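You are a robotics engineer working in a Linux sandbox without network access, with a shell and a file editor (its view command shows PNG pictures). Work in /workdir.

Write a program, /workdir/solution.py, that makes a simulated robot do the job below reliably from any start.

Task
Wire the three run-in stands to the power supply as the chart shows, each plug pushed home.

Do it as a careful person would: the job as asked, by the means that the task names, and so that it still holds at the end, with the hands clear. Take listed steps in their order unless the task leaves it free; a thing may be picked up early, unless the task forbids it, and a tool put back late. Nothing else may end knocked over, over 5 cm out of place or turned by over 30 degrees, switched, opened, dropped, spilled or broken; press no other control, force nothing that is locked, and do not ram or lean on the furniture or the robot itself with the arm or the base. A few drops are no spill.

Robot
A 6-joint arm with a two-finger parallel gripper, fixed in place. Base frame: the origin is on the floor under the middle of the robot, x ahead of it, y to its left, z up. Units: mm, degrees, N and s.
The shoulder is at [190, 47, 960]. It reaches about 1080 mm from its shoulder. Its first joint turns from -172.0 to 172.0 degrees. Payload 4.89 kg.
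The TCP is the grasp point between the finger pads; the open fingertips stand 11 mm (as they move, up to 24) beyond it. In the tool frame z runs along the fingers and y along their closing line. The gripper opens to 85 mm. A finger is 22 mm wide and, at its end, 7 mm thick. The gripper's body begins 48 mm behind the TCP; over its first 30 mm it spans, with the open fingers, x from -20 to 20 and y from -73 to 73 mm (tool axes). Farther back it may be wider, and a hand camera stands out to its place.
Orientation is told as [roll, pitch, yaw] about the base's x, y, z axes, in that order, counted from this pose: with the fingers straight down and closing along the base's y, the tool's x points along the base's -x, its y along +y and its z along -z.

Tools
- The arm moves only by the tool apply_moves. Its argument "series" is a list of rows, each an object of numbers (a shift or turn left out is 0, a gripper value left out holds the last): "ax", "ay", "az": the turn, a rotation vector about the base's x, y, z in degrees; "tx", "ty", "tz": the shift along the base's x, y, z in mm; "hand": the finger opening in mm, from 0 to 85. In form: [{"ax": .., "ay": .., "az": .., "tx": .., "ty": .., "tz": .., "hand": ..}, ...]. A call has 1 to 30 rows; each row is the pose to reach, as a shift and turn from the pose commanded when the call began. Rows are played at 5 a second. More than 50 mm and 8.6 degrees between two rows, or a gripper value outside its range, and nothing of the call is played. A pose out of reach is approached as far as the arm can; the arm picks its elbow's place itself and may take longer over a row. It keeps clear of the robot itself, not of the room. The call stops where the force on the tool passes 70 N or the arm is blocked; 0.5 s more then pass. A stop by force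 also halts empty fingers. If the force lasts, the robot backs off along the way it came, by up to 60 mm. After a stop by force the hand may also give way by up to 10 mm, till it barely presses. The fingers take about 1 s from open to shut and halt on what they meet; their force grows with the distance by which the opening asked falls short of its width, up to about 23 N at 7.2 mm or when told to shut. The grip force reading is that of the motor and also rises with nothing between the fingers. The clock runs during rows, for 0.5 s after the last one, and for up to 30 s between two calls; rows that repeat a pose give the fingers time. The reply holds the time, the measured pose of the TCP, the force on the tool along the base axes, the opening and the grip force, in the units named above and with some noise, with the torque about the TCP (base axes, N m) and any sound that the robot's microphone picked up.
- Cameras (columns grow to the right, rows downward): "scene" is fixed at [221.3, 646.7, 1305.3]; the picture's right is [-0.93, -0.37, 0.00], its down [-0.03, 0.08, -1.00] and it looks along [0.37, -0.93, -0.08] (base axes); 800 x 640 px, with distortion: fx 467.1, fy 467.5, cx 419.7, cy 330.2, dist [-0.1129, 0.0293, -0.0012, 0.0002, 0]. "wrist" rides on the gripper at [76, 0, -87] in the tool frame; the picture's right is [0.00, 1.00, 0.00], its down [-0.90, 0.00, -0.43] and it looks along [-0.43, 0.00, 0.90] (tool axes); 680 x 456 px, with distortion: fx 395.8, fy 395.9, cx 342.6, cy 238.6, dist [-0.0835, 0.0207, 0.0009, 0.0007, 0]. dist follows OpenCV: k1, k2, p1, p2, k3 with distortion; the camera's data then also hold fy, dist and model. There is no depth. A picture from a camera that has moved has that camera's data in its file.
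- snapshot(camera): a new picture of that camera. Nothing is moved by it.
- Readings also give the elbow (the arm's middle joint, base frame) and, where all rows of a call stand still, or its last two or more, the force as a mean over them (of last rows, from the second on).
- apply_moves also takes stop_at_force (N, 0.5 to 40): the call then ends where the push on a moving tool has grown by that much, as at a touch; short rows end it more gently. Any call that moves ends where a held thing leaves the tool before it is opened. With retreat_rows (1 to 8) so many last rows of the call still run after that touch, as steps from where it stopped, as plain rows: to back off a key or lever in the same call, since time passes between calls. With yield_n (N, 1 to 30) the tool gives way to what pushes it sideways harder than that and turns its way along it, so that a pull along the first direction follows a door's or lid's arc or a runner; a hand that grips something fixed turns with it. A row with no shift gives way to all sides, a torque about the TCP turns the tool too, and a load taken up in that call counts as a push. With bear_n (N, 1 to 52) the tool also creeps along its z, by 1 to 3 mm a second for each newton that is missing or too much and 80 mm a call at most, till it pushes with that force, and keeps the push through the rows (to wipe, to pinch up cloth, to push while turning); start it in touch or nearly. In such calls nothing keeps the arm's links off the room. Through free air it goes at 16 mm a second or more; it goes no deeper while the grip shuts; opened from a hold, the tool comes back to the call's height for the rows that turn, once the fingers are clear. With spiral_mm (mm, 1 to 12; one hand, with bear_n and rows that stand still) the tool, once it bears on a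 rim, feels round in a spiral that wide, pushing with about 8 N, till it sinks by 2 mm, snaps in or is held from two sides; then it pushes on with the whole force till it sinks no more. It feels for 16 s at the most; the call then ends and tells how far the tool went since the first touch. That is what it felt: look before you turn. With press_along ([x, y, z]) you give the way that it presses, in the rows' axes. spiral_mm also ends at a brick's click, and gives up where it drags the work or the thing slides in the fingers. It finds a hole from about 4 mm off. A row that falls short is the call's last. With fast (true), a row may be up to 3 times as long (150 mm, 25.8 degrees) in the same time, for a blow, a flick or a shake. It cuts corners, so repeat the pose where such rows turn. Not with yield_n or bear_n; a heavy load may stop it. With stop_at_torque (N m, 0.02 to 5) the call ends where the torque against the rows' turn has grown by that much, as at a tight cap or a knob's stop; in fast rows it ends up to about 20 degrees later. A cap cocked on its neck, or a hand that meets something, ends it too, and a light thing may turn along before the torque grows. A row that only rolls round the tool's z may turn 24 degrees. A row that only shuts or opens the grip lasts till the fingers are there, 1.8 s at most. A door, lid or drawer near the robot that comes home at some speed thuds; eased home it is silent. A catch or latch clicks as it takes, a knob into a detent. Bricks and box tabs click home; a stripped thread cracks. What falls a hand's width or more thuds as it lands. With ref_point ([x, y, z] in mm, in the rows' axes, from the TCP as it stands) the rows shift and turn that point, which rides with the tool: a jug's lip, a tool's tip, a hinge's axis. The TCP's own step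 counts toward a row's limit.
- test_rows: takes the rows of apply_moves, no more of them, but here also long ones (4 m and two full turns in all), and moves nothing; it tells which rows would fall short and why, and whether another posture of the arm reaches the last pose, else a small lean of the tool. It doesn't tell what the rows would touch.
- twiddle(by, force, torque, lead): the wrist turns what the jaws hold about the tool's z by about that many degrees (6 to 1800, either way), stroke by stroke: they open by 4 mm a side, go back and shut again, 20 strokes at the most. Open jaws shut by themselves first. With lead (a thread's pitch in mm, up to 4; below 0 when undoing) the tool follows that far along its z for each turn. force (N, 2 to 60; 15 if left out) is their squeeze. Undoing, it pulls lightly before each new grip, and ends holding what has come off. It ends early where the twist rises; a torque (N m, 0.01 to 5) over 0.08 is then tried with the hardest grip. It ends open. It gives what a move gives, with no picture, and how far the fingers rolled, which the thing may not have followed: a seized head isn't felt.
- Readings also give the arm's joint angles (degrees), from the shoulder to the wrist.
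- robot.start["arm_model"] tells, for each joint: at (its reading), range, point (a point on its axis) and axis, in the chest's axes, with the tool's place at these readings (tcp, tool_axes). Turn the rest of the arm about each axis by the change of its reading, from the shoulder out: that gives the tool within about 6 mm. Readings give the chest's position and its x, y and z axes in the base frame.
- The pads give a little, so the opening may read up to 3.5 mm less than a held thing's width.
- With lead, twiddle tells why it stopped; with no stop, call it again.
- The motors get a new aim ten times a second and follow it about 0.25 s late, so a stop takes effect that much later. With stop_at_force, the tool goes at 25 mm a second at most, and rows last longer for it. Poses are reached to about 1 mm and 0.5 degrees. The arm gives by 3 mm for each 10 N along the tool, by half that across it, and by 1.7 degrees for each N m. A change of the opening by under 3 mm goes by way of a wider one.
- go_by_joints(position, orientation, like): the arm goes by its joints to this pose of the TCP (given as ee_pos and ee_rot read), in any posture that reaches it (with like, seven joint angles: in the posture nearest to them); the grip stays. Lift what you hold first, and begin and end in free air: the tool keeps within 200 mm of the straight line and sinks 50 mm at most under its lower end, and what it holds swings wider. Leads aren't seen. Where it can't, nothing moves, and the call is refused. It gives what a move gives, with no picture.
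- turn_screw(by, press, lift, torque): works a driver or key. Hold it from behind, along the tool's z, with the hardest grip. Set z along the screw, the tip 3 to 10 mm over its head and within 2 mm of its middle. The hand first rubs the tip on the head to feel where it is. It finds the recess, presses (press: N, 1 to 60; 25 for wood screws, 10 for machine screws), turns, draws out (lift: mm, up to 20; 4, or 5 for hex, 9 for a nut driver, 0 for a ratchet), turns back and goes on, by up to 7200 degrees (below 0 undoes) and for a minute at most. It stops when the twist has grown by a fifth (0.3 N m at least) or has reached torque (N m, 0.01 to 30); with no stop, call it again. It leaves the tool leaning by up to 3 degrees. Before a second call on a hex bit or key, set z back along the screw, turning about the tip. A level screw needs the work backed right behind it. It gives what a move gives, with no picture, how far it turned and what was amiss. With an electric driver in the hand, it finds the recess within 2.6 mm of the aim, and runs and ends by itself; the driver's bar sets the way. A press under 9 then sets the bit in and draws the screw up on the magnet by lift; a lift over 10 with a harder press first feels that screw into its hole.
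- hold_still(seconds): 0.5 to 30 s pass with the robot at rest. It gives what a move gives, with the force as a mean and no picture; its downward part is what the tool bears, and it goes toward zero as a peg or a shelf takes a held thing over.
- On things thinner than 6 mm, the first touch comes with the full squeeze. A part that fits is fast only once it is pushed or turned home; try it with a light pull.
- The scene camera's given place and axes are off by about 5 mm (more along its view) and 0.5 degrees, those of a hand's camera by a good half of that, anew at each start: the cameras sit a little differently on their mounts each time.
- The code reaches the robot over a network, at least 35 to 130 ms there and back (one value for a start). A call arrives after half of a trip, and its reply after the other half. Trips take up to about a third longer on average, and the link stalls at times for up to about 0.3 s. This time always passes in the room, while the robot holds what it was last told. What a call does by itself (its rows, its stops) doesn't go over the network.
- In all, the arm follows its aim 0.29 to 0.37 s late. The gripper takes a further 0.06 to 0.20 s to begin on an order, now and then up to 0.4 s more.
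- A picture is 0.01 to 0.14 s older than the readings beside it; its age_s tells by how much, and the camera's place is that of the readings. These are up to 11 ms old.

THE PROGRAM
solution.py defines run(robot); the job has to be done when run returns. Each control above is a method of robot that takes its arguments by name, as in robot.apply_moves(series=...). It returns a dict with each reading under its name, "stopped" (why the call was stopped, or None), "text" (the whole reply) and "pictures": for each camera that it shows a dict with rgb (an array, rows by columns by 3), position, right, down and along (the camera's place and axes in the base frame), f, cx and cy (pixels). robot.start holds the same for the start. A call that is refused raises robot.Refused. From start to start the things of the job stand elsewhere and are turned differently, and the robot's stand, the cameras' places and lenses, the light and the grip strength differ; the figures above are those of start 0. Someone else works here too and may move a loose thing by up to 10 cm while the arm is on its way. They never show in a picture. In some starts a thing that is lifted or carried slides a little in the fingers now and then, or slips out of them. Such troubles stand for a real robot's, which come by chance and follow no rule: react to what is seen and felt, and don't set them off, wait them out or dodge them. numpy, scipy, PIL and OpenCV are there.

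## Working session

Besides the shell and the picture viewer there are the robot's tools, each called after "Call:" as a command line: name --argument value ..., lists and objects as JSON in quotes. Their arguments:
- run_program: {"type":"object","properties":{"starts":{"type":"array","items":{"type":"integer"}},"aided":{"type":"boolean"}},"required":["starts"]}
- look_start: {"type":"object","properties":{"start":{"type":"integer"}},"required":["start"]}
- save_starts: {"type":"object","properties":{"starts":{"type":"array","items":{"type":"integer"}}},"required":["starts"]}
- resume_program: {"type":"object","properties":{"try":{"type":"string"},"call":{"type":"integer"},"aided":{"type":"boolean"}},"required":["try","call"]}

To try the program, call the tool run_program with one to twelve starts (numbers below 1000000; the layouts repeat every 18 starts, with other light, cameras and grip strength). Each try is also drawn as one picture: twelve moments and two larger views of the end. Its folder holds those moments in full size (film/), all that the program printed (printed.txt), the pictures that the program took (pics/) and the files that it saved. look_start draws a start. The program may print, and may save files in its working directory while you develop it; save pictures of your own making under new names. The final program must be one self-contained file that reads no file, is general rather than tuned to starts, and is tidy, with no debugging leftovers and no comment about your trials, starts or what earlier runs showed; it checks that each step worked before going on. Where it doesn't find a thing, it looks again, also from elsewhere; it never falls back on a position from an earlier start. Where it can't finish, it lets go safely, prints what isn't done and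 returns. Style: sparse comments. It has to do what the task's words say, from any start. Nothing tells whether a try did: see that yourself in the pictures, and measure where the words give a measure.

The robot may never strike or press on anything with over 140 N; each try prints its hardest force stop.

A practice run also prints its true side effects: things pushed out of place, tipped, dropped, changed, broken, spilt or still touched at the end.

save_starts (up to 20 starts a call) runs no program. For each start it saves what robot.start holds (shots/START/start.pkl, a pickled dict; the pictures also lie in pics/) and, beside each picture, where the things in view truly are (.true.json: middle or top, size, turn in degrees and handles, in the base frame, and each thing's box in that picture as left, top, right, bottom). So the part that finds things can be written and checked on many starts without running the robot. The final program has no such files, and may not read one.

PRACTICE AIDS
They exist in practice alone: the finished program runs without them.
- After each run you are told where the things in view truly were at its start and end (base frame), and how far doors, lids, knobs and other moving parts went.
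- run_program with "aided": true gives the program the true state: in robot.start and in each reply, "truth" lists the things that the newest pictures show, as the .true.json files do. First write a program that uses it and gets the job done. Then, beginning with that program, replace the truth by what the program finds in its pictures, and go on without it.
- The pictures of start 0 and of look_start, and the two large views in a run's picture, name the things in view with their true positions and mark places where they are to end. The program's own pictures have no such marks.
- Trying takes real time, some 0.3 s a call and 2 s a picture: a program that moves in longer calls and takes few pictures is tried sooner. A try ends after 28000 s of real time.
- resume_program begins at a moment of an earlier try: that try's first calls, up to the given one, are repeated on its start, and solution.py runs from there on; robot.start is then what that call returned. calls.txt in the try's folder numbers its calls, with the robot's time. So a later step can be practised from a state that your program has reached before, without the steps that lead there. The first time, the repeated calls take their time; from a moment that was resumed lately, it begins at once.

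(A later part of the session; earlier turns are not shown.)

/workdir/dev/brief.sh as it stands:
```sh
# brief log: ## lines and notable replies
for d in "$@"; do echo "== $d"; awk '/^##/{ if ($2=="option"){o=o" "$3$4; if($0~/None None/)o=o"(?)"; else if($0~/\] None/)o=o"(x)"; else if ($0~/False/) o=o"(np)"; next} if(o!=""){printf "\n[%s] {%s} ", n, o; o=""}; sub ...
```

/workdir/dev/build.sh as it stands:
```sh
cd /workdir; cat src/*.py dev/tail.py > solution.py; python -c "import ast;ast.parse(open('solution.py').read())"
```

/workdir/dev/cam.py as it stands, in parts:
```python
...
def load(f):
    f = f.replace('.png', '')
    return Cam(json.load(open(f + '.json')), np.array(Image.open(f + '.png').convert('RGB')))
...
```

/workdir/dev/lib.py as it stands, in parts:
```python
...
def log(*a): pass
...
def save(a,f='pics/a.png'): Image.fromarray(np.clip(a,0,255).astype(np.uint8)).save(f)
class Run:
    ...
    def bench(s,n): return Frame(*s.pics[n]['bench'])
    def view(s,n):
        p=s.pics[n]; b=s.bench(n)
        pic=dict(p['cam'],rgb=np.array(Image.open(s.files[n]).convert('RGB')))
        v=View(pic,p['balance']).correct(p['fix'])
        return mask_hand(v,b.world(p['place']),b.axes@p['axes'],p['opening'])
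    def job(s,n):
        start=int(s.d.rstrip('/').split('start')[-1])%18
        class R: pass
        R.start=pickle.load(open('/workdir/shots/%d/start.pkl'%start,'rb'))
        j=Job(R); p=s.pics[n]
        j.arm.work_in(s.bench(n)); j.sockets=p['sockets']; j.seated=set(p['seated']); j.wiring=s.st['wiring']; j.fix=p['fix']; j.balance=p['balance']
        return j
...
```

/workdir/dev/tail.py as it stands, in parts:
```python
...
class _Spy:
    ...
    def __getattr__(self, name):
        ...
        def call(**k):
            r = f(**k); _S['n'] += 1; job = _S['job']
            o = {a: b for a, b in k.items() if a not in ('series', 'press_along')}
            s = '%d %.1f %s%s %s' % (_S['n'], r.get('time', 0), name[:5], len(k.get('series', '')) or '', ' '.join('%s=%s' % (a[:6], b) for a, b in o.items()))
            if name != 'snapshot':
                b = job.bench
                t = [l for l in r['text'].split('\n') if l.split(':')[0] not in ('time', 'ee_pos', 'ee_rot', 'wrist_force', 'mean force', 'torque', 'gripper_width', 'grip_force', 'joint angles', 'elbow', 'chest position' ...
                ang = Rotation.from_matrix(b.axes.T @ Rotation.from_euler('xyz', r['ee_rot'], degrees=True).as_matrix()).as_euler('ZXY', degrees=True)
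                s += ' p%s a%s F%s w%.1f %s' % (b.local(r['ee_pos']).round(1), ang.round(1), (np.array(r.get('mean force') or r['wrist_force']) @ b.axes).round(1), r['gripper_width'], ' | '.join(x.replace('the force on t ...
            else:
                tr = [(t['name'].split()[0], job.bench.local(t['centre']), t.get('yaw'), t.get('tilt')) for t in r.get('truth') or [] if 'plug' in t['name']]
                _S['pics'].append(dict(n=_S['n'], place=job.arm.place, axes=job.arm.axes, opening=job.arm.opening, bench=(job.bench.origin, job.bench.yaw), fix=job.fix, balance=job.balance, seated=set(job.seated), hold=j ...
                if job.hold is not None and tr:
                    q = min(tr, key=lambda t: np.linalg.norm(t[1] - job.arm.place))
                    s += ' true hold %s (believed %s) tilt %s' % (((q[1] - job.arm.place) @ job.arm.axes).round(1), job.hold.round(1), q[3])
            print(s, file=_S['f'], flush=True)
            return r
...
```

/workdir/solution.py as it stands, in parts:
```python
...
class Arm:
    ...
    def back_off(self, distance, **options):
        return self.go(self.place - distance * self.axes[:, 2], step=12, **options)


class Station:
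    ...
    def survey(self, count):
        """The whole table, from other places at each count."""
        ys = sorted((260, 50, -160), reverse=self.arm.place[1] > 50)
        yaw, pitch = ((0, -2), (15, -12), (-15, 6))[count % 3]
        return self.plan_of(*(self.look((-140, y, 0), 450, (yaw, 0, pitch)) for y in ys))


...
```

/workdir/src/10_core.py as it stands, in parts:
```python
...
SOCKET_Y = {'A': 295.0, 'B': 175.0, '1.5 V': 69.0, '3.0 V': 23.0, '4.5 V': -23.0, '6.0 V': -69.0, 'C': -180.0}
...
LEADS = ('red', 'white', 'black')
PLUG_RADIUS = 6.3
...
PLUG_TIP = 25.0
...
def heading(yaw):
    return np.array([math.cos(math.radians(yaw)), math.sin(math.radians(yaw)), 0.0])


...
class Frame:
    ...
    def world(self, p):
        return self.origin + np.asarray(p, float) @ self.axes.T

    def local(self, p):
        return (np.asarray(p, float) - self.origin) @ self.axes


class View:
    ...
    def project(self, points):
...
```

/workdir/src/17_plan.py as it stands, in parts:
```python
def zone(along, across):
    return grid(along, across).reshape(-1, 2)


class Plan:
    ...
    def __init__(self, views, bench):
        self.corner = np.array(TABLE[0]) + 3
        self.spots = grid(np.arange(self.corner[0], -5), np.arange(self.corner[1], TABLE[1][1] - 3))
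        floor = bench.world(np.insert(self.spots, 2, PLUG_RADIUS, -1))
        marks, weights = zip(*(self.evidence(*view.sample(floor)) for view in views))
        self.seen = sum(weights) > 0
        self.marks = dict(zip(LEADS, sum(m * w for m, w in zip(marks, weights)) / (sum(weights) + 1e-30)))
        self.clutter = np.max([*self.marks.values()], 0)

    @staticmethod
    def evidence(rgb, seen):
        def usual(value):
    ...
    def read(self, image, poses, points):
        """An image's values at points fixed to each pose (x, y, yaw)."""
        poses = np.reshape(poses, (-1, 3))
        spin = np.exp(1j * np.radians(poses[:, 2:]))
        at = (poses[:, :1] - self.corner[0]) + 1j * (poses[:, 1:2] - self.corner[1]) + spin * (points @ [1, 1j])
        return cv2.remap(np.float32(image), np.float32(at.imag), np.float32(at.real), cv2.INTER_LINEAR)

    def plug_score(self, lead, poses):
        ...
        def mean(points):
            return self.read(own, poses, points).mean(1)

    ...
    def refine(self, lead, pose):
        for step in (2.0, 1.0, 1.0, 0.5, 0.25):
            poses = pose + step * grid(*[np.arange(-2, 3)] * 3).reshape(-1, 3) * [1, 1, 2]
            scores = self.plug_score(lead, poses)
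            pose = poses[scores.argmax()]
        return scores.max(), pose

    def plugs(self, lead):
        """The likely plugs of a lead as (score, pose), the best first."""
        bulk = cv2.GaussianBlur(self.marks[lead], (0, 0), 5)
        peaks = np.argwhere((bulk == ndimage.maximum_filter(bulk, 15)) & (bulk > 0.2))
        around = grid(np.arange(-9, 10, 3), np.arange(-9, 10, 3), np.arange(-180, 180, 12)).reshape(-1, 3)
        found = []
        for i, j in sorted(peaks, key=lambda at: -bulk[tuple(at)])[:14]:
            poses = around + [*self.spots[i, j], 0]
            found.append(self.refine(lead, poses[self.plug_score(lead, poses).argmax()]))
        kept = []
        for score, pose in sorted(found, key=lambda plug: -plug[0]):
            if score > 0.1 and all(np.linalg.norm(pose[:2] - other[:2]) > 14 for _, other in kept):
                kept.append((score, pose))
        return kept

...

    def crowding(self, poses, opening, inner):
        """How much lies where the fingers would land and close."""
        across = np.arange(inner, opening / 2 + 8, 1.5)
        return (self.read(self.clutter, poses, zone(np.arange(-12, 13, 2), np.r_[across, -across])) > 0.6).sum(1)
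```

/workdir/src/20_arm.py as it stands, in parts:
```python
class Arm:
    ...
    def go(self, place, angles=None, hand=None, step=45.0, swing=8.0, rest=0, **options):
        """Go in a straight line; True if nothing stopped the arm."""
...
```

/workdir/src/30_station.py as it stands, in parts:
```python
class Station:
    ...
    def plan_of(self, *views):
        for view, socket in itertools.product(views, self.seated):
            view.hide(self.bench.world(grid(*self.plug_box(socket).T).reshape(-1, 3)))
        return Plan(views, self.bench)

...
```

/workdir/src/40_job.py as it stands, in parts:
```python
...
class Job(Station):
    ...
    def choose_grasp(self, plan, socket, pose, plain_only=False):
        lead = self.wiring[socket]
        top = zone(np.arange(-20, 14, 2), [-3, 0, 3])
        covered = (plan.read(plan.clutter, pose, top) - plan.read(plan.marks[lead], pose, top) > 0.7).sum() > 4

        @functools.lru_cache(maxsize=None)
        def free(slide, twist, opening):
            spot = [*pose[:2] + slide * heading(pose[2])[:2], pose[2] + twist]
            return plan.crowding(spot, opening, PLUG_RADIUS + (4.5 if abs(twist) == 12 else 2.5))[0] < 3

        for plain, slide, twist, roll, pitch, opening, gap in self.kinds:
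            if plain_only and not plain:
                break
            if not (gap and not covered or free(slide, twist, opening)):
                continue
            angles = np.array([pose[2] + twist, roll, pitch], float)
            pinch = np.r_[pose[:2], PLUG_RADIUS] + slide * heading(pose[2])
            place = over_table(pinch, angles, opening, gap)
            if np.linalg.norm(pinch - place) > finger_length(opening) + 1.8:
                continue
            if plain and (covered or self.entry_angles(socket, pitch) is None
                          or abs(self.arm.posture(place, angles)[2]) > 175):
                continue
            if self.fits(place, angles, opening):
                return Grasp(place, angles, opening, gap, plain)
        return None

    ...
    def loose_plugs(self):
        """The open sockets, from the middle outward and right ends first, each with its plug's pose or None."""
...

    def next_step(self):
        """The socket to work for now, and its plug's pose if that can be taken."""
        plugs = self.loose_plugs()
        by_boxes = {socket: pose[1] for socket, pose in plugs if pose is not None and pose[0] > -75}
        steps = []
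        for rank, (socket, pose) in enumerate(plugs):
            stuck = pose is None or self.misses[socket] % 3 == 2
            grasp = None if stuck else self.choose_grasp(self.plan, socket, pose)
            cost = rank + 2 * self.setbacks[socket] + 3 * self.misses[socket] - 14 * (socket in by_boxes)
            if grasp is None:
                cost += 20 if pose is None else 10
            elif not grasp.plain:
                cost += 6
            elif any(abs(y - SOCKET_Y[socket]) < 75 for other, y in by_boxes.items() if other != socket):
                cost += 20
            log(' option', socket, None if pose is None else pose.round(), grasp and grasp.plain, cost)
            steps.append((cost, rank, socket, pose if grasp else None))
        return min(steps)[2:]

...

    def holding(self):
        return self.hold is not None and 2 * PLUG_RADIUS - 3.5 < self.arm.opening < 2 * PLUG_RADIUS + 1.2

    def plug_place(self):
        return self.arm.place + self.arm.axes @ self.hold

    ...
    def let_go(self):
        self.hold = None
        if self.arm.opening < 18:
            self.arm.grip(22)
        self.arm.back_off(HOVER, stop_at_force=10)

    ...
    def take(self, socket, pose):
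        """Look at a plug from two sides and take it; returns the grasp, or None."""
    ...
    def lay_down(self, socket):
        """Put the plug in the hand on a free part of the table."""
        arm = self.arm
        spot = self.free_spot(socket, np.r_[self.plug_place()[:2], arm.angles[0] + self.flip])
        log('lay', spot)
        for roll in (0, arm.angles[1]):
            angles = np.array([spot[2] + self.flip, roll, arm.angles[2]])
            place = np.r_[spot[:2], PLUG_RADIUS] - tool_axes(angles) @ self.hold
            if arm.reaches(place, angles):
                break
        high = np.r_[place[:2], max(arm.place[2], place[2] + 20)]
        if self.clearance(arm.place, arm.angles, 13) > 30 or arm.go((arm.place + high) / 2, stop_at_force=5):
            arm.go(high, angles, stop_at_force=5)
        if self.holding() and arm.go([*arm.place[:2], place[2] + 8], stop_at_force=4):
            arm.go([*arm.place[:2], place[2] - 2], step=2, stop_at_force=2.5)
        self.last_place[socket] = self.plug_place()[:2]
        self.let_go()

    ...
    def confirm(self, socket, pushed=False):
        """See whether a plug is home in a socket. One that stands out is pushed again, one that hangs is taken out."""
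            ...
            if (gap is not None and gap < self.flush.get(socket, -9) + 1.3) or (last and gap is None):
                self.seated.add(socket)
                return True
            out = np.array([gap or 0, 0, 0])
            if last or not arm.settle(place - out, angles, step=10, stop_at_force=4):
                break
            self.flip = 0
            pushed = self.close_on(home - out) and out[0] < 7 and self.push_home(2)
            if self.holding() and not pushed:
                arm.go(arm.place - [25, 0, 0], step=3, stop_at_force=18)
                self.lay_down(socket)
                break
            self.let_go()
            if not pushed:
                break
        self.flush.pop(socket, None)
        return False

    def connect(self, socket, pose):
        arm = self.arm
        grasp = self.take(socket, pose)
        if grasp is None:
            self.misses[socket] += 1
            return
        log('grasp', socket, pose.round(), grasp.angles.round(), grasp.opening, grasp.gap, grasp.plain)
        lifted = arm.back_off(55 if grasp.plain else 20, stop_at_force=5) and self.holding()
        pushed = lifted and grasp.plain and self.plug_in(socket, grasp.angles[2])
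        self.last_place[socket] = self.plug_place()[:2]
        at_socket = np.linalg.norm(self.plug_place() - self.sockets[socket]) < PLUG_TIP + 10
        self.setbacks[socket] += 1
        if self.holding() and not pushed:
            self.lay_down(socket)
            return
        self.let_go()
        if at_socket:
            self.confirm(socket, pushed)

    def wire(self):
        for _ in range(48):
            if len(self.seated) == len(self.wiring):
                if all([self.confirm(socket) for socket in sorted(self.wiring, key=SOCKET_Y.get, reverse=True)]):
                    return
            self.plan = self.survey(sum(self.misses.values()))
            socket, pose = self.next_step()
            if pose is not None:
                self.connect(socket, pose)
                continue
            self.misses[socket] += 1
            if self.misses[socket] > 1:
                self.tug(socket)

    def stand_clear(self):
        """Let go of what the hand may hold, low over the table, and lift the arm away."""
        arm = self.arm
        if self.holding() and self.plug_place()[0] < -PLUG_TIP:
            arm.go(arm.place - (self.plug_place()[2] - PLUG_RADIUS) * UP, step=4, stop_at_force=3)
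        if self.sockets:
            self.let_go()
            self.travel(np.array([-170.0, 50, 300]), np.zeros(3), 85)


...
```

```bash
cd /workdir && grep -n "snaps" runs/012_start19/log.txt | awk '{print $1}' | cut -d: -f2 | tr '\n' ' '; cat > dev/show.py <<'E'
from lib import *
# show.py run n1 n2 ... : montage of pictures (gamma lifted), true plugs marked
r=Run(sys.argv[1]); ims=[]
for n in map(int,sys.argv[2:]):
    v=r.view(n); b=r.bench(n); a=np.ascontiguousarray(np.uint8(255*(np.clip(v.rgb,0,255)/255)**.7))
    for t in r.pics[n]['truth']:
        cv2.circle(a,tuple(int(x) for x in v.project(b.world(t[1]))),2,(0,255,0),-1)
    cv2.putText(a,str(n),(4,20),0,.7,(255,255,0),2); ims.append(a)
ims+= [ims[0]*0]*(len(ims)%2)
save(np.vstack([np.hstack(ims[i:i+2]) for i in range(0,len(ims),2)]))
E
sed -n '/^137 /,/^152 /p' runs/012_start19/log.txt | cut -c1-170
```

```text
3 5 7 9 11 13 15 17 19 21 23 25 27 29 39 46 48 50 52 54 56 66 73 75 77 79 81 83 93 100 102 104 106 108 110 120 127 129 131 133 135 137 143 145 147 149 151 158 160 162 174 176 178 180 182 191 199 201 203 205 208 222 224 226 228 231 233 235 245 252 254 256 258 260 262 273 280 282 284 286 288 290 292 137 0.0 snaps camera=wrist
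## hover [-143.   249.5   60. ] [-143.2  249.    61. ] 0.98 -0.3
138 254.6 apply3  p[-144.6  247.5   93.3] a[60.1 -0.2 -0. ] F[-0.2 -0.1  0.1] w25.0 
139 257.6 apply6 stop_a=6 p[-144.5  247.7   45.4] a[60.1  0.6  0.1] F[-0.2 -0.2 -0.2] w25.0 
140 259.4 apply8 stop_a=3 p[-144.7  247.6   35.9] a[60.1 -0.2 -0. ] F[-0.3  0.5  0.9] w25.0 stopped in row 6: TOUCH
141 262.7 apply6 stop_a=10 p[-146.7  247.1  100.6] a[60.1 -0.1 -0. ] F[-1.   0.5 -0.8] w25.0 
142 265.6 apply11  p[-276.3  225.5  315.9] a[ 14.8  -0.1 -12. ] F[-0.5  0.2  0.5] w85.3 
143 0.0 snaps camera=wrist
144 268.1 apply8  p[-275.4   13.1  315.2] a[ 14.8  -0.1 -12. ] F[ 0.2 -0.5  0.2] w85.3 
145 0.0 snaps camera=wrist
146 270.5 apply8  p[-275.8 -198.4  315.6] a[ 15.3   0.2 -11.9] F[-0.1 -0.7  0.1] w85.3 
147 0.0 snaps camera=wrist
##  option 3.0 V None None 20
##  option B [-142.  250.   61.] False 10
148 274.5 apply14  p[-178.6  217.6  161.8] a[ 42.6  -0.2 -12.3] F[ 0.3  0.1 -0.3] w85.3 
149 0.0 snaps camera=wrist
150 276.8 apply7  p[-146.4  247.    94.2] a[59.8  0.3  0.2] F[ 0.2 -0.2 -0. ] w24.4 
151 0.0 snaps camera=wrist
## hover [-143.   249.5   60. ] [-143.2  249.2   60.5] 0.99 -0.3
152 278.4 apply3  p[-144.2  246.9   93.3] a[60.8  0.  -0.2] F[ 0.2  0.1 -0.3] w24.7 
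```

```bash
cd /workdir && PYTHONPATH=$PYTHONPATH:dev python dev/show.py runs/012_start19 104 137 182 191
```

```text
(no output)
```

View /workdir/pics/a.png

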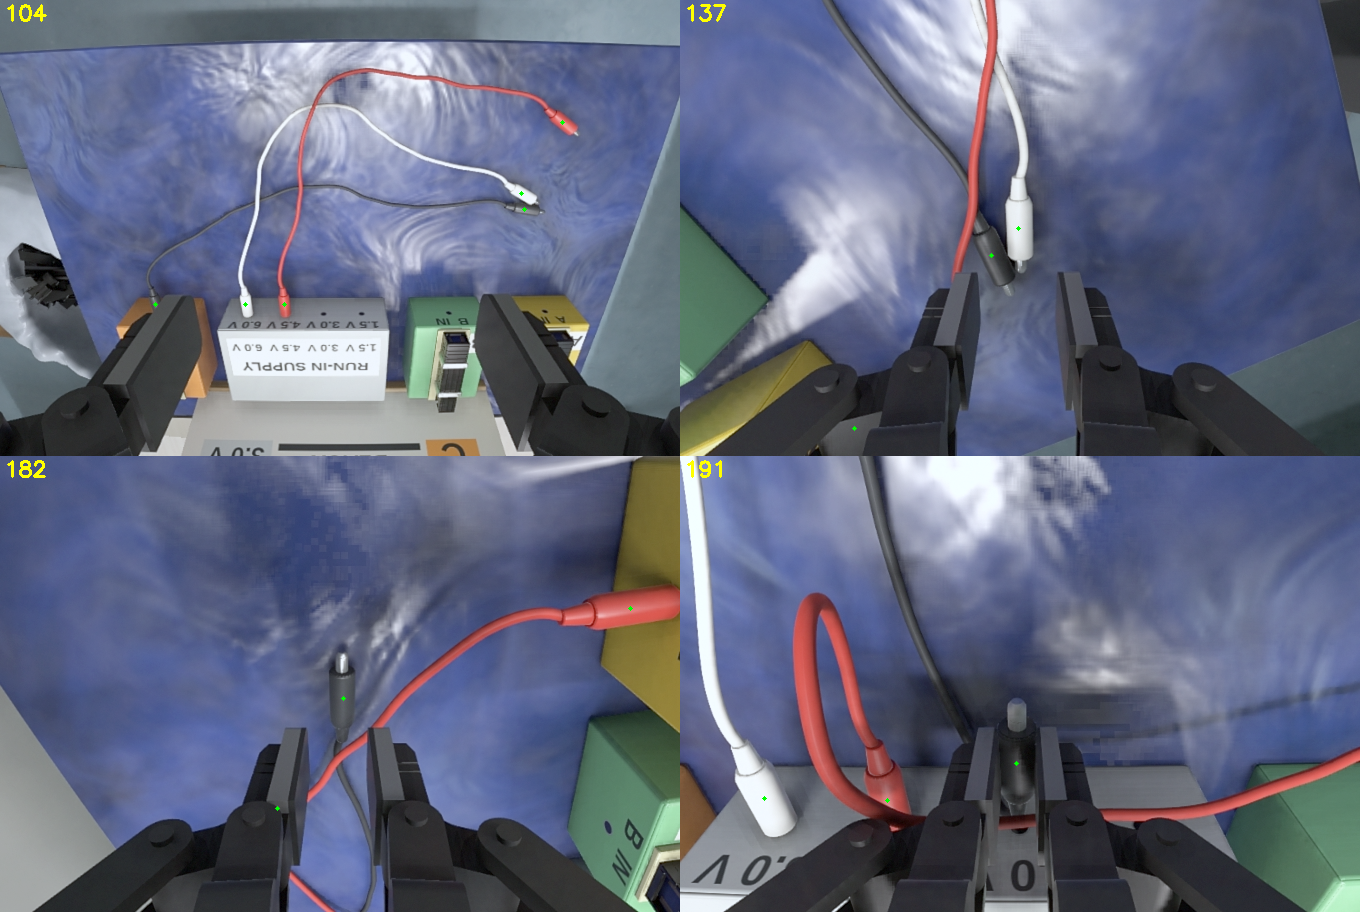

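```bash
cd /workdir && python - <<'E'
s=open('src/17_plan.py').read()
s=s.replace("""        self.clutter = np.max([*self.marks.values()], 0)
""","""        self.clutter = np.max([*self.marks.values()], 0)
        disc = cv2.getStructuringElement(cv2.MORPH_ELLIPSE, (9, 9))
        self.bodies = np.max([cv2.morphologyEx(np.float32(m), cv2.MORPH_OPEN, disc) for m in self.marks.values()], 0)
""")
s=s.replace("""    def plugs(self, lead):
""","""    def trail(self, lead, pose):
        \"\"\"How surely the lead's cable runs on from a plug's tail, where nothing covers it.\"\"\"
        covered = np.max([~self.seen] + [self.marks[other] for other in LEADS if other != lead], 0)
        cable = cv2.dilate(np.maximum(self.marks[lead], 0.5 * covered), np.ones((3, 3)))
        length = np.arange(3, 40, 3)
        arcs = (-PLUG_TIP - length * np.exp(1j * bend * length) for bend in np.linspace(-0.02, 0.02, 15))
        return max(self.read(cable, pose, np.c_[arc.real, arc.imag]).mean() for arc in arcs)

    def orient(self, lead, pose):
        \"\"\"The score and pose of a plug whose ends may have been mixed up.\"\"\"
        ways = self.refine(lead, pose), self.refine(lead, pose + [0, 0, 180])
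        return max(ways, key=lambda way: way[0] + 0.6 * self.trail(lead, way[1]))

    def plugs(self, lead):
""")
s=s.replace("""            found.append(self.refine(lead, poses[self.plug_score(lead, poses).argmax()]))""","""            found.append(self.orient(lead, poses[self.plug_score(lead, poses).argmax()]))""")
open('src/17_plan.py','w').write(s)
E
cat > dev/t22.py <<'E'
from lib import *
# direction margins + detection stats on surveys / close looks of aided runs
import multiprocessing as mp
def groups(r):
    ns=[n for n in r.pics if r.pics[n]['sockets'] and r.pics[n]['hold'] is None]
    hi=[n for n in ns if r.pics[n]['place'][2]>260 and abs(np.degrees(np.arccos(-r.pics[n]['axes'][2,2])))<35]
    G=[];i=0
    while i+2<len(hi):
        if hi[i+2]-hi[i]<=6: G.append(('survey',hi[i:i+3])); i+=3
        else: i+=1
    G+=[('close',[n]) for n in ns if 125<r.pics[n]['place'][2]<215]
    return G
def work(d):
    r=Run(d); out=[]
    for kind,g in groups(r):
        j=r.job(g[-1]); plan=j.plan_of(*[r.view(n) for n in g])
        T={}
        for n in g:
            for t in r.pics[n]['truth']:
                if t[1][2]<15: T[(t[0],)+tuple((t[1][:2]/8).round())]=t
        for lead in LEADS:
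            P=plan.plugs(lead); tt=[t for t in T.values() if t[0]==lead]
            for t in tt:
                if kind=='close' and np.linalg.norm(t[1][:2]-r.pics[g[0]]['place'][:2])>75: continue
                m=[(s,p) for s,p in P if np.linalg.norm(p[:2]-t[1][:2])<7]
                if not m: out.append((d,kind,g[-1],lead,'miss',t[1][:2],0,0,0)); continue
                s,p=m[0]; s2,p2=plan.refine(lead,p+[0,0,180])
                out.append((d,kind,g[-1],lead,'ok',p,s,s-s2,plan.trail(lead,p)-plan.trail(lead,p2)))
            if kind=='survey':
                for s,p in P:
                    if all(np.linalg.norm(p[:2]-t[1][:2])>=7 for t in tt) and s>.35: out.append((d,kind,g[-1],lead,'false',p,s,0,0))
    return out
if __name__=='__main__':
    R=sum(mp.Pool(4).map(work,sys.argv[1:]),[]); pickle.dump(R,open('data/t22.pkl','wb'))
    print(len(R))
    for lead in LEADS:
        a=np.array([x[6:] for x in R if x[3]==lead and x[4]=='ok']); print(lead,len(a),np.percentile(np.c_[a,a[:,1]+.6*a[:,2]],[0,1,5,50],axis=0).T.tolist().__repr__()[:0],np.percentile(np.c_[a,a[:,1]+.6*a[:,2]],[0,1,5,50],axis=0).T.ravel())
    for x in R:
        if x[4]!='ok' or x[6]<.5 or x[7]+.6*x[8]<.3 or x[7]<0.05: print(x[0][5:],*x[1:5],x[5].round(),np.round(x[6:],2))
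E
nproc; time PYTHONPATH=$PYTHONPATH:dev python dev/t22.py runs/012_* runs/011_*
```

```text
2
510
red 168  [0.59 0.95 0.97 0.99 0.   0.37 0.37 0.4  0.5  0.85 0.92 0.98 0.3  0.89 0.93 0.98]
white 187  [0.62 0.8  0.9  0.97 0.15 0.27 0.28 0.33 0.38 0.69 0.82 0.96 0.38 0.75 0.81 0.89]
black 152  [ 0.34  0.41  0.59  0.84 -0.03  0.01  0.08  0.27  0.26  0.35  0.46  0.83  0.17  0.29  0.41  0.77]
012_start18 survey 105 black ok [-123.  270.   80.] [0.49 0.15 0.48]
012_start19 survey 133 black ok [-126.  261.   78.] [0.34 0.04 0.59]
012_start19 survey 147 black ok [-127.  258.   77.] [0.35 0.04 0.58]
012_start19 survey 162 black miss [-123.  256.] [0 0 0]
012_start19 survey 162 black false [-125.  264.   78.] [0.4 0.  0. ]
012_start19 survey 178 black ok [-126.  259.   80.] [0.48 0.06 0.56]
012_start19 survey 203 black ok [-104.  -12. -184.] [0.48 0.16 0.26]
012_start19 survey 226 red false [-126.  -29.  161.] [0.37 0.   0.  ]
012_start19 close 135 black ok [-126.  258.   77.] [0.61 0.03 0.72]
012_start19 close 149 black ok [-125.  261.   76.] [0.6  0.04 0.69]
012_start19 close 180 black ok [-125.  258.   80.] [ 0.62 -0.01  0.68]
012_start19 close 205 black ok [-102.  -15. -180.] [0.78 0.06 0.35]
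012_start19 close 228 black ok [-170.  -13.  176.] [ 0.74 -0.03  0.34]
012_start26 close 136 red ok [-253.  242.   66.] [0.59 0.   0.5 ]
real	0m38.469s
user	1m11.931s
sys	0m1.617s
```

```bash
cd /workdir && sed -n '/^78 /,/^90 /p;/^182 /,/^190 /p' runs/012_start22/log.txt | cut -c1-190; grep -h "true hold" -A1 runs/01[12]_*/log.txt | grep -v '^--' | paste - - | sed -E 's/.*true hold//; s/[][]//g; s/\(believed//; s/\)//; s/tilt//; s/## ends//' | awk '{dx=$1-$4; dz=$3-$6; printf "%.1f/%.1f/%d:%s,%s  ", -dx, dz, $7, $8-$9, $9}' | fold -w 200
```

```text
78 126.8 apply12 stop_a=5 p[ -83.9 -179.3   84.5] a[  0.5   0.2 -18.2] F[ 0.1 -0.1  0.3] w11.6 
79 129.7 apply3 stop_a=5 p[ -47.2 -179.    59.9] a[ -0.2  -0.3 -18.3] F[ 0.4 -0.1 -0.2] w11.6 
80 0.0 snaps camera=wrist true hold [-8.3 -0.6 26.1] (believed [-6.5 -0.  26.2]) tilt 91
## ends 1.75 4.5
## lay [-100.   -180.     -0.19]
81 131.7 apply1 stop_a=5 p[ -80.6 -180.    59.4] a[ -0.1  -0.3 -18.3] F[ 0.8 -0.4 -0.4] w11.6 
82 133.7 apply1 stop_a=5 p[-113.6 -179.5   60.1] a[ -0.2   0.  -17.9] F[-0.9  0.5 -0.4] w11.6 
83 135.3 apply1 stop_a=4 p[-114.5 -178.9   37.4] a[ -0.2   0.  -17.9] F[-0.3 -0.3  0. ] w11.6 
84 137.3 apply6 stop_a=2.5 p[-114.2 -180.2   29.7] a[ -0.2   0.  -17.8] F[-0.8  0.1  0.8] w11.6 stopped in row 6: TOUCH
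85 138.5 apply2  p[-114.1 -180.2   29.7] a[ -0.2   0.  -17.8] F[-0.1 -0.1  0.1] w22.5 
86 141.8 apply6 stop_a=10 p[-134.1 -180.    91.5] a[ -0.2   0.  -17.8] F[ 0.  -0.3  0.2] w22.5 
87 144.2 apply9  p[-224.7 -160.7  336.4] a[ 0.   0.1 -2.2] F[-0.5  0.3  0.7] w85.0 
88 0.0 snaps camera=wrist
89 146.5 apply8  p[-224.1   50.8  332.9] a[ 0.   0.2 -2.2] F[ 0.1  0.4 -0.3] w85.0 
90 0.0 snaps camera=wrist
182 317.3 apply8 stop_a=2.5 p[-200.4  343.1   25.2] a[77.6 -0.3 -5.7] F[-0.2  0.5  0.5] w25.3 stopped in row 6: TOUCH
## touch 0.4
183 318.9 apply2  p[-200.1  343.    25.6] a[77.6 -0.1 -6.2] F[-0.2 -0.1  1.5] w12.1 
## grip 12.1 [-3.2  0.  19.8]
## grasp A [-199.  349.   78.] [78.  0. -6.] 25 0 True
184 321.8 apply5 stop_a=5 p[-201.1  338.3   79.7] a[77.6  0.3 -5.9] F[-0.2  0.7 -0.4] w8.7 
185 323.2 apply2  p[-201.1  338.2   79.7] a[77.6  0.3 -5.9] F[ 0.1 -0.  -0.1] w22.1 
186 326.4 apply6 stop_a=10 p[-203.   332.   144.3] a[77.6  0.3 -5.9] F[0.8 0.2 0. ] w22.1 
187 330.1 apply15  p[-223.1  258.5  335.6] a[-0.  -0.4 -2.1] F[0.  0.4 0.3] w84.8 
188 0.0 snaps camera=wrist
189 332.4 apply8  p[-224.9   49.1  334.6] a[ 0.   0.1 -2. ] F[-0.3 -0.7 -0. ] w84.8 
190 0.0 snaps camera=wrist
-0.3/-0.8/90:2.75,-1.0  -0.0/-0.4/90:4.25,-1.5  1.2/0.4/91:0.25,-0.25  -1.4/-0.5/90:1.5,-2.25  1.8/0.2/90:0.25,0.5  1.0/0.1/90:-0.75,0.25  -0.0/-0.1/91:0.25,-1.75  1.0/0.0/90:2.5,-0.75  0.4/0.2/90:0.5
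,-1.0  1.4/0.1/91:-0.75,0.25  -1.0/-0.1/90:1.25,-1.75  0.9/0.5/90:1.75,-1.25  -0.2/0.6/91:1.25,-1.25  -0.0/-0.1/90:2.75,-1.0  1.5/0.1/90:1,0.25  0.3/0.9/90:1.5,-1.75  0.7/0.1/90:1,-0.25  -0.0/0.3/90:0
.75,-1.25  0.9/-0.1/91:-0.75,0.75  -0.0/0.5/90:-1,0.75  2.3/0.1/90:3.5,3.25  -0.2/-0.4/91:2.75,0.25  -0.3/-0.2/90:2,-0.5  -0.5/-0.4/90:0.75,0.5  1.5/0.9/90:0.5,0.5  1.5/0.9/90:2.5,0.5  0.5/0.5/90:0.25
,0.5  -0.2/0.5/90:3.5,-0.5  -1.0/-0.6/90:0.75,-1.0  0.1/0.2/90:2.25,-1.75  -0.1/-0.1/90:0.75,-1.0  -0.5/-0.1/91:0.5,-1.0  1.3/0.3/90:1,-0.25  0.3/0.5/90:1.75,-0.75  -1.1/-0.6/93:-2,4.5  -1.5/0.1/89:2.
5,-3.0  -0.5/-0.6/90:1.25,-0.25  0.6/0.4/90:0.75,-0.5  0.2/0.5/90:3.25,0.5  1.0/0.1/90:3.5,0.0  -0.1/-0.1/91:0.75,0.0  -0.8/-0.3/90:0,0.0  1.1/-0.1/90:0.75,0.75  0.4/-0.1/91:1,-1.0  1.5/0.4/90:1.5,-1.
0  2.8/0.4/90:3.25,1.25  0.6/0.2/90:2.75,-1.25  0.5/-0.2/90:0.75,-1.5  1.2/0.3/90:1,-1.0  1.8/-0.1/91:-2.75,4.5  -0.0/-0.6/90:1.25,-0.25  0.1/0.1/90:1.25,-0.5  1.2/-0.4/90:0,1.0  2.2/0.3/91:2.75,1.0  
1.5/0.3/90:1,0.25  1.0/0.3/90:3.25,0.0  0.6/0.0/90:2.75,-1.0  -0.4/0.4/90:2.75,-0.25  -0.2/-0.1/90:-1.75,0.25  0.9/0.2/90:0.5,0.75  1.1/0.3/90:0.5,0.25  0.5/0.6/90:1.5,-0.75  -0.8/-0.2/90:1,-1.25  -0.
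4/0.1/90:1.25,-1.25  0.9/-0.7/90:3.25,1.25  1.6/0.3/90:3.75,1.0  1.3/0.0/90:0.5,1.0  0.3/0.8/90:0.75,-0.75  0.9/0.3/90:0.75,1.25  -0.1/0.4/90:5,-1.25  0.9/0.2/90:-0.5,0.5  -0.4/0.1/90:-0.75,0.0  -0.9/
0.2/90:1,-0.75  -0.1/0.5/90:2.25,-0.75  1.4/0.1/90:0.25,0.25  0.2/0.1/90:0.75,-0.75  1.3/0.0/90:1.25,-0.25  0.7/0.2/90:4,-1.25  0.4/-0.5/90:1.25,-0.25  -0.1/-0.2/89:2,-0.75  -0.2/-0.6/90:1.5,-0.75  2.
1/0.6/90:2.5,0.0  0.2/0.3/90:3.25,-0.25  1.2/0.6/90:2.5,-0.25  -1.0/0.7/90:0.5,-1.0  0.7/0.5/90:0.5,0.25  -0.6/-0.3/89:1.5,-3.0  0.4/1.6/97:-0.25,-1.25  2.2/0.0/91:0,0.75  1.7/0.0/90:1.75,-0.75  -0.5/
-0.2/90:0.75,-1.25  1.0/0.4/98:-1.25,0.0  -0.3/0.3/90:1,-0.25  -0.2/0.1/90:0.75,0.0  -0.6/0.5/90:3.25,-0.75  -0.8/0.3/90:0.5,-0.75  -0.9/0.5/90:0,0.0  1.0/0.1/90:0,0.75  
```

```bash
cd /workdir && cat > dev/t23.py <<'E'
from lib import *
import re
for d in sys.argv[1:]:
    r=Run(d); ns=list(r.pics); L=open(d+'/log.txt').read().split('\n')
    acts=[]; n=0
    for l in L:
        if l and l[0]!='#': n=int(l.split()[0])
        elif l.startswith('## touch') or l.startswith('## grip') or l.startswith('## pushed') or l.startswith('## lay'): acts.append(n)
    last={}; 
    for n in ns:
        p=r.pics[n]; b=r.bench(n)
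        for lead in LEADS:
            P=[b.world(t[1]) for t in p['truth'] if t[0]==lead]
            if lead in last:
                m,Q=last[lead]
                if len(Q)==2 and not any(m-4<=a<=n for a in acts) and p['hold'] is None and r.pics[m]['hold'] is None:
                    for x in P:
                        dd=min(np.linalg.norm(x-q) for q in Q)
                        if dd>8: print(d,m,n,lead,round(dd),b.local(x))
            if len(P)==2: last[lead]=n,P
E
PYTHONPATH=$PYTHONPATH:dev python dev/t23.py runs/01[12]_* runs/009_*
```

```text
(no output)
```

```bash
cd /workdir && cat > dev/t24.py <<'E'
from lib import *
for d in sys.argv[1:]:
    r=Run(d); s=int(d.split('start')[-1])%18
    T=[t for f in glob.glob('shots/%d/**/*.true.json'%s,recursive=True) for t in (lambda x:x if isinstance(x,list) else x.get('things',x))(json.load(open(f))) if 'plug' in t['name']]
    P={}
    for n in [n for n in r.pics if n<=27]:
        for t in r.pics[n]['truth']: P[tuple(r.bench(n).world(t[1]).round())]=t[0]
    print(s,[int(min(np.linalg.norm(np.array(t['centre'])-p) for p in P)) for t in T],end='; ')
E
PYTHONPATH=$PYTHONPATH:dev python dev/t24.py runs/01[12]_* runs/009_start13
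```

```text
14 [0, 0, 0, 0, 0, 0, 0, 0, 0, 0]; 16 [0, 0, 0, 0, 0, 0, 0, 0, 0, 0, 0, 0]; 17 [0, 0, 0, 0, 0, 0]; 6 [0, 0, 0, 0, 0, 0, 0, 0, 0, 0, 0, 0]; 0 [0, 0, 0, 0, 0, 0, 0, 0, 0, 0, 0, 0]; 1 [0, 0, 0, 0, 0, 0, 0, 0, 0, 0, 0, 0]; 2 [0, 0, 0, 0, 0, 0, 0, 0, 0, 0, 0, 0]; 3 [0, 0, 0, 0, 0, 0, 0, 0, 0, 0, 0, 0]; 4 [0, 0, 0, 0, 0, 0, 0, 0, 0, 0, 0, 0]; 5 [0, 0, 0, 0, 0, 0, 0, 0, 0, 0, 0, 0]; 7 [0, 0, 0, 0, 0, 0, 0, 0, 0, 0, 0, 0]; 8 [0, 0, 0, 0, 0, 0, 0, 0, 0, 0, 0, 0]; 9 [0, 0, 0, 0, 0, 0, 0, 0, 0, 0]; 10 [0, 0, 0, 0, 0, 0]; 11 [0, 0, 0, 0, 0, 0, 0, 0, 0, 0]; 12 [0, 0, 0, 0, 0, 0, 0, 0, 0, 0, 0, 0]; 13 [0, 0, 0, 0, 0, 0, 0, 0, 0, 0]; 
```

```bash
cd /workdir && python - <<'E'
s=open('src/17_plan.py').read()
s=s.replace('''    def crowding(self, poses, opening, inner):
        """How much lies where the fingers would land and close."""
        across = np.arange(inner, opening / 2 + 8, 1.5)
        return (self.read(self.clutter, poses, zone(np.arange(-12, 13, 2), np.r_[across, -across])) > 0.6).sum(1)
''','''    def crowding(self, poses, opening, inner, over_cables=False):
        """How much lies where the fingers would land and close."""
        across = np.arange(inner, opening / 2 + 8, 1.5)
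        landing = zone(np.arange(-12, 13, 2), np.r_[across, -across])
        return (self.read(self.bodies if over_cables else self.clutter, poses, landing) > 0.6).sum(1)
''')
open('src/17_plan.py','w').write(s)
s=open('src/40_job.py').read()
s=s.replace('''        def free(slide, twist, opening):
            spot = [*pose[:2] + slide * heading(pose[2])[:2], pose[2] + twist]
            return plan.crowding(spot, opening, PLUG_RADIUS + (4.5 if abs(twist) == 12 else 2.5))[0] < 3
''','''        def free(slide, twist, opening, shallow):
            spot = [*pose[:2] + slide * heading(pose[2])[:2], pose[2] + twist]
            return plan.crowding(spot, opening, PLUG_RADIUS + (4.5 if abs(twist) == 12 else 2.5), shallow)[0] < 3
''')
s=s.replace('''            if not (gap and not covered or free(slide, twist, opening)):
''','''            if not free(slide, twist, opening, gap > 0 and not covered):
''')
s=s.replace('''        by_boxes = {socket: pose[1] for socket, pose in plugs if pose is not None and pose[0] > -75}
        steps = []
''','''        by_boxes = {socket for socket, pose in plugs if pose is not None and pose[0] > -75}
        steps = []
''')
s=s.replace('''            elif any(abs(y - SOCKET_Y[socket]) < 75 for other, y in by_boxes.items() if other != socket):
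                cost += 20
''','''            elif any(self.would_cover(socket, other, other in by_boxes) for other, _ in plugs):
                cost += 20
''')
s=s.replace('''    def next_step(self):
''','''    def would_cover(self, socket, other, by_boxes):
        """Whether a lead plugged into a socket would come to lie over another's loose plug."""
        lead = self.wiring[socket]
        arches = any(self.wiring[end] == lead for end in self.seated) and self.wiring[other] != lead
        return other != socket and (by_boxes or arches) and abs(self.last_place[other][1] - SOCKET_Y[socket]) < 75

    def next_step(self):
''')
s=s.replace('''    def holding(self):
        return self.hold is not None and 2 * PLUG_RADIUS - 3.5 < self.arm.opening < 2 * PLUG_RADIUS + 1.2
''','''    def laden(self):
        return self.hold is not None and self.arm.opening > 1

    def holding(self):
        """Whether the fingers have a plug by its body."""
        return self.laden() and 2 * PLUG_RADIUS - 3.5 < self.arm.opening < 2 * PLUG_RADIUS + 1.2
''')
s=s.replace('''        if self.holding() and arm.go([*arm.place[:2], place[2] + 8], stop_at_force=4):''','''        if self.laden() and arm.go([*arm.place[:2], place[2] + 8], stop_at_force=4):''')
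s=s.replace('''        if self.holding() and not pushed:
            self.lay_down(socket)
            return
''','''        if self.laden() and not pushed:
            self.lay_down(socket)
            return
''')
s=s.replace('''            if self.holding() and not pushed:
                arm.go(arm.place - [25, 0, 0]''','''            if self.laden() and not pushed:
                arm.go(arm.place - [25, 0, 0]''')
s=s.replace("if self.holding() and self.plug_place()[0] < -PLUG_TIP:","if self.laden() and self.plug_place()[0] < -PLUG_TIP:")
open('src/40_job.py','w').write(s)
E
sh dev/build.sh; sed -n '/def plug_in/,/def confirm/p' src/40_job.py | head -5
```

```text
    def plug_in(self, socket, pitch):
        """Carry the plug to its socket and push it in; True if it snapped and came to a stop."""
        arm, angles = self.arm, self.entry_angles(socket, pitch)

        def at(x, z=0):
```

```bash
cd /workdir && python - <<'E'
s=open('src/40_job.py').read()
old=s[s.index("        self.last_place[socket] = self.plug_place()[:2]\n        at_socket"):s.index("    def wire(self):")]
new='''        self.setbacks[socket] += 1
        if self.laden() and not pushed:
            self.lay_down(socket)
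        else:
            self.last_place[socket] = self.plug_place()[:2]
            self.let_go()
        if np.linalg.norm(self.last_place[socket] - self.sockets[socket][:2]) < PLUG_TIP + 15:
            self.confirm(socket, pushed)

'''
s=s.replace(old,new)
open('src/40_job.py','w').write(s)
E
cat > dev/mess.py <<'E'

_wire = Job.wire
def _mess(self):
    rng = np.random.default_rng(int(self.robot.start['pictures']['wrist']['rgb'].sum()) % 100000)
    done = 0
    for k in range(7):
        self.plan = self.survey(0)
        plugs = [(s, p) for s, p in self.loose_plugs() if p is not None]
        s, p = plugs[rng.integers(len(plugs))]
        others = [q for t, q in plugs if self.wiring[t] != self.wiring[s] and np.linalg.norm(q[:2] - p[:2]) < 200]
        kind = rng.integers(4)
        if kind < 2 and others:
            q = others[rng.integers(len(others))]
            spot = np.r_[q[:2] + heading(q[2])[:2] * (rng.uniform(-15, 15) if kind else rng.uniform(-90, -20)) + heading(q[2] + 90)[:2] * rng.choice([-1, 1]) * (rng.uniform(20, 26) if kind else rng.uniform(0, 20)), p[2] + rng.uniform(-30, 30)]
        else:
            spot = p + [rng.uniform(-110, 110), -np.sign(p[1] - 50) * rng.uniform(0, 120), rng.uniform(-70, 70)]
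        spot[0] = np.clip(spot[0], -275, -55); spot[1] = np.clip(spot[1], -280, 370)
        g = self.take(s, p)
        if g is None: continue
        self.arm.back_off(20, stop_at_force=5)
        self.free_spot = lambda *a: spot
        self.lay_down(s); del self.free_spot
        done += 1
        if done == 4: break
    self.last_place.clear(); log('MESSED', done)
    _wire(self)
Job.wire = _mess
E
sh dev/build.sh; cat dev/mess.py >> solution.py
```

```text
(no output)
```

Call:
run_program --starts '[37,31,33,38,39,43]' --aided true

```text
start 37: the program ran to its end; ended at 680 s after 466 calls; force stops 0; side effects: red lead a on the floor; red lead b on the floor; white lead a on the floor; white lead b on the floor; picture: runs/013_start37/film.png
truly, at the start (base frame, mm): red lead middle [402.0, -454.0, 751.0]; red plug middle [419.0, -205.0, 754.0], turned -4.0 degrees; red plug middle [378.0, -703.0, 754.0], turned 175.0 degrees; white lead middle [521.0, -460.0, 752.0]; white plug middle [514.0, -216.0, 754.0], turned -1.0 degrees; white plug middle [513.0, -709.0, 754.0], turned -176.0 degrees; black lead middle [533.0, -334.0, 751.0]; black plug middle [493.0, -88.0, 754.0], turned 8.0 degrees; black plug middle [564.0, -581.0, 754.0], turned -172.0 degrees
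truly, at the end (base frame, mm): red lead middle [345.0, -329.0, 4.0]; red plug middle [211.0, -233.0, 6.0], turned 23.0 degrees; white lead middle [184.0, -176.0, 3.0]; white plug middle [111.0, -412.0, 6.0], turned 172.0 degrees; black lead middle [507.0, -526.0, 766.0]; black plug middle [635.0, -422.0, 785.0], turned -102.0 degrees; black plug middle [635.0, -625.0, 785.0], turned -73.0 degrees; run-in chart middle [838.0, -400.0, 902.0], turned -90.0 degrees
Not done: red lead in A, red lead in 4.5 V, white lead in B, white lead in 6.0 V
BAD [847. 868. 903. 944.   1.   1.] calls 465 setbacks {} misses {'4.5 V': 12, '6.0 V': 12, 'B': 11, 'A': 11} cpu 19

start 31: the program ran to its end; ended at 720 s after 393 calls; force stops 0; side effects: none; picture: runs/013_start31/film.png
truly, at the start (base frame, mm): red lead middle [466.0, -483.0, 751.0]; red plug middle [494.0, -235.0, 754.0], turned -7.0 degrees; red plug middle [430.0, -731.0, 754.0], turned 172.0 degrees; white lead middle [609.0, -558.0, 752.0]; white plug middle [568.0, -317.0, 754.0], turned 7.0 degrees; white plug middle [675.0, -793.0, 754.0], turned -164.0 degrees; black lead middle [615.0, -468.0, 752.0]; black plug middle [601.0, -222.0, 754.0], turned -173.0 degrees; black plug middle [617.0, -716.0, 754.0], turned -2.0 degrees
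truly, at the end (base frame, mm): red lead middle [576.0, -411.0, 769.0]; red plug middle [685.0, -250.0, 785.0], turned -106.0 degrees; red plug middle [685.0, -568.0, 784.0], turned -87.0 degrees; white lead middle [562.0, -493.0, 765.0]; white plug middle [685.0, -370.0, 785.0], turned -100.0 degrees; white plug middle [685.0, -614.0, 784.0], turned -89.0 degrees; black lead middle [558.0, -626.0, 763.0]; black plug middle [685.0, -522.0, 784.0], turned -99.0 degrees; black plug middle [685.0, -725.0, 785.0], turned 86.0 degrees; run-in chart middle [888.0, -500.0, 902.0], turned -90.0 degrees
All plugs are home.
OK calls 392 setbacks {'3.0 V': 1, 'B': 1} misses {'B': 3} cpu 18

start 33: the program ran to its end; ended at 817 s after 440 calls; force stops 0; side effects: none; picture: runs/013_start33/film.png
truly, at the start (base frame, mm): red lead middle [643.0, -155.0, 751.0]; red plug middle [459.0, 16.0, 754.0], turned 37.0 degrees; red plug middle [831.0, -321.0, 754.0], turned -133.0 degrees; white lead middle [631.0, -134.0, 751.0]; white plug middle [505.0, 80.0, 754.0], turned 31.0 degrees; white plug middle [757.0, -350.0, 754.0], turned 36.0 degrees; black lead middle [750.0, -26.0, 751.0]; black plug middle [569.0, 146.0, 754.0], turned 46.0 degrees; black plug middle [927.0, -204.0, 754.0], turned -135.0 degrees
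truly, at the end (base frame, mm): red lead middle [627.0, -24.0, 766.0]; red plug middle [590.0, 166.0, 785.0], turned -62.0 degrees; red plug middle [815.0, -59.0, 784.0], turned -53.0 degrees; white lead middle [673.0, -90.0, 765.0]; white plug middle [675.0, 81.0, 784.0], turned -70.0 degrees; white plug middle [848.0, -92.0, 784.0], turned 115.0 degrees; black lead middle [766.0, -190.0, 763.0]; black plug middle [782.0, -26.0, 785.0], turned -75.0 degrees; black plug middle [926.0, -170.0, 784.0], turned -26.0 degrees; run-in chart middle [911.0, 133.0, 902.0], turned -45.0 degrees
All plugs are home.
OK calls 439 setbacks {'C': 1, '3.0 V': 1} misses {'3.0 V': 3, 'B': 3, 'A': 3} cpu 17

start 38: the program ran to its end; ended at 705 s after 373 calls; force stops 0; side effects: none; picture: runs/013_start38/film.png
truly, at the start (base frame, mm): red lead middle [356.0, -367.0, 751.0]; red plug middle [344.0, -118.0, 754.0], turned 2.0 degrees; red plug middle [361.0, -617.0, 754.0], turned -178.0 degrees; white lead middle [452.0, -349.0, 751.0]; white plug middle [429.0, -101.0, 754.0], turned 5.0 degrees; white plug middle [467.0, -599.0, 754.0], turned -176.0 degrees; black lead middle [502.0, -449.0, 751.0]; black plug middle [499.0, -200.0, 754.0], turned 0.0 degrees; black plug middle [498.0, -699.0, 754.0], turned 180.0 degrees
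truly, at the end (base frame, mm): red lead middle [508.0, -339.0, 763.0]; red plug middle [584.0, -151.0, 784.0], turned 93.0 degrees; red plug middle [585.0, -468.0, 785.0], turned -76.0 degrees; white lead middle [465.0, -392.0, 762.0]; white plug middle [585.0, -270.0, 785.0], turned -102.0 degrees; white plug middle [585.0, -514.0, 784.0], turned -99.0 degrees; black lead middle [458.0, -523.0, 762.0]; black plug middle [585.0, -422.0, 784.0], turned -93.0 degrees; black plug middle [584.0, -625.0, 783.0], turned -112.0 degrees; run-in chart middle [788.0, -400.0, 902.0], turned -90.0 degrees
All plugs are home.
OK calls 372 setbacks {'4.5 V': 1} misses {'3.0 V': 4} cpu 13

start 39: the program ran to its end; ended at 597 s after 339 calls; force stops 0; side effects: none; picture: runs/013_start39/film.png
truly, at the start (base frame, mm): red lead middle [405.0, -458.0, 751.0]; red plug middle [391.0, -209.0, 754.0], turned 3.0 degrees; red plug middle [412.0, -708.0, 754.0], turned -178.0 degrees; white lead middle [485.0, -426.0, 751.0]; white plug middle [505.0, -178.0, 754.0], turned -5.0 degrees; white plug middle [457.0, -675.0, 754.0], turned 174.0 degrees; black lead middle [545.0, -405.0, 751.0]; black plug middle [546.0, -156.0, 754.0], turned -1.0 degrees; black plug middle [537.0, -655.0, 754.0], turned 179.0 degrees
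truly, at the end (base frame, mm): red lead middle [540.0, -373.0, 766.0]; red plug middle [635.0, -200.0, 783.0], turned -83.0 degrees; red plug middle [635.0, -518.0, 784.0], turned -86.0 degrees; white lead middle [519.0, -429.0, 765.0]; white plug middle [634.0, -320.0, 785.0], turned -99.0 degrees; white plug middle [635.0, -564.0, 784.0], turned -93.0 degrees; black lead middle [508.0, -572.0, 763.0]; black plug middle [635.0, -472.0, 785.0], turned -99.0 degrees; black plug middle [635.0, -675.0, 784.0], turned -72.0 degrees; run-in chart middle [838.0, -450.0, 902.0], turned -90.0 degrees
All plugs are home.
OK calls 338 setbacks {'3.0 V': 2} misses {} cpu 13

start 43: the program ran to its end; ended at 540 s after 307 calls; force stops 0; side effects: none; picture: runs/013_start43/film.png
truly, at the start (base frame, mm): red lead middle [536.0, -279.0, 754.0]; red plug middle [485.0, -35.0, 754.0], turned 12.0 degrees; red plug middle [591.0, -523.0, 754.0], turned -168.0 degrees; white lead middle [471.0, -418.0, 751.0]; white plug middle [527.0, -175.0, 754.0], turned -14.0 degrees; white plug middle [407.0, -660.0, 754.0], turned 166.0 degrees; black lead middle [548.0, -397.0, 751.0]; black plug middle [576.0, -149.0, 754.0], turned -7.0 degrees; black plug middle [512.0, -644.0, 754.0], turned 172.0 degrees
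truly, at the end (base frame, mm): red lead middle [526.0, -259.0, 767.0]; red plug middle [635.0, -100.0, 785.0], turned 109.0 degrees; red plug middle [634.0, -418.0, 784.0], turned -80.0 degrees; white lead middle [512.0, -342.0, 766.0]; white plug middle [635.0, -220.0, 784.0], turned -91.0 degrees; white plug middle [635.0, -464.0, 784.0], turned -80.0 degrees; black lead middle [515.0, -477.0, 762.0]; black plug middle [635.0, -372.0, 784.0], turned -134.0 degrees; black plug middle [635.0, -575.0, 785.0], turned -48.0 degrees; run-in chart middle [838.0, -350.0, 902.0], turned -90.0 degrees
All plugs are home.
OK calls 306 setbacks {} misses {} cpu 12
```

```bash
cd /workdir && sh dev/brief.sh runs/013_start37 | cut -c1-330 | head -14; grep -n "thud" runs/013_start37/log.txt | cut -c1-200 | head
```

```text
== runs/013_start37
hover [-231.2 239.5 82.5] [-231.5 240 84.5] 1.0 -0.3; touch 1.1; grip 12.5 [-3 0 19.6]; lay [-134.35 356.45 107.93]; hover [-135.2 -264 -85 ] [-135.5 -262.5 -85.5] 0.9 -0.07; touch -0.2; grip 11.9 [-2.4 -0 19.1]; lay [-64.69 -151.86 -113.42]; hover [-28.2 -213.5 -50.5] [-27.2 -214.5 -50.5] 0.99 0.21; touch -0.3; grip 12.2 [-2.8 
[145] { 4.5V(?) 6.0V(np) C[3.0V B[-208 A[-198.} hover [-81 -133.8 -86 ] [-81 -133.2 -86 ] 0.94 -0.3; touch 0.1; grip 12.2 [-2.6 0 19.3]; grasp C [-82 -132 -85.] [-86 0 -6.] 25 0 True; <<152 269.8 apply13 stop_a=5 p[-74.9 -180.3 80.3] a[-0.1 -0.2 -5.9] F[0.1 0.2 0.8] w12.2 heard: thud, thud>> <<153 272.7 apply3 stop_a=5 p[-37.7 -
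[171] { 4.5V(?) 6.0V(?) 3.0V BNone(?) ANone(?)} hover [-269.8 218.8 104 ] [-270 219.8 106.5] 0.94 -0.3; touch 0.2; grip 11.9 [-3.7 -0 19.6]; grasp 3.0 V [-270 219 104.] [106 0 -6.] 25 0 True; ends 3.0 0.25; met [-22.6 22.9 36.3]; pushed [-16 23.1 36.9] 2; seat 3.0 V -0.75 0.94 None; 
183:152 269.8 apply13 stop_a=5 p[ -74.9 -180.3   80.3] a[-0.1 -0.2 -5.9] F[0.1 0.2 0.8] w12.2 heard: thud, thud
184:153 272.7 apply3 stop_a=5 p[ -37.7 -179.2   54.7] a[ 0.2  0.1 -6.1] F[-0.  -0.1 -0.4] w12.2 heard: thud, thud
```

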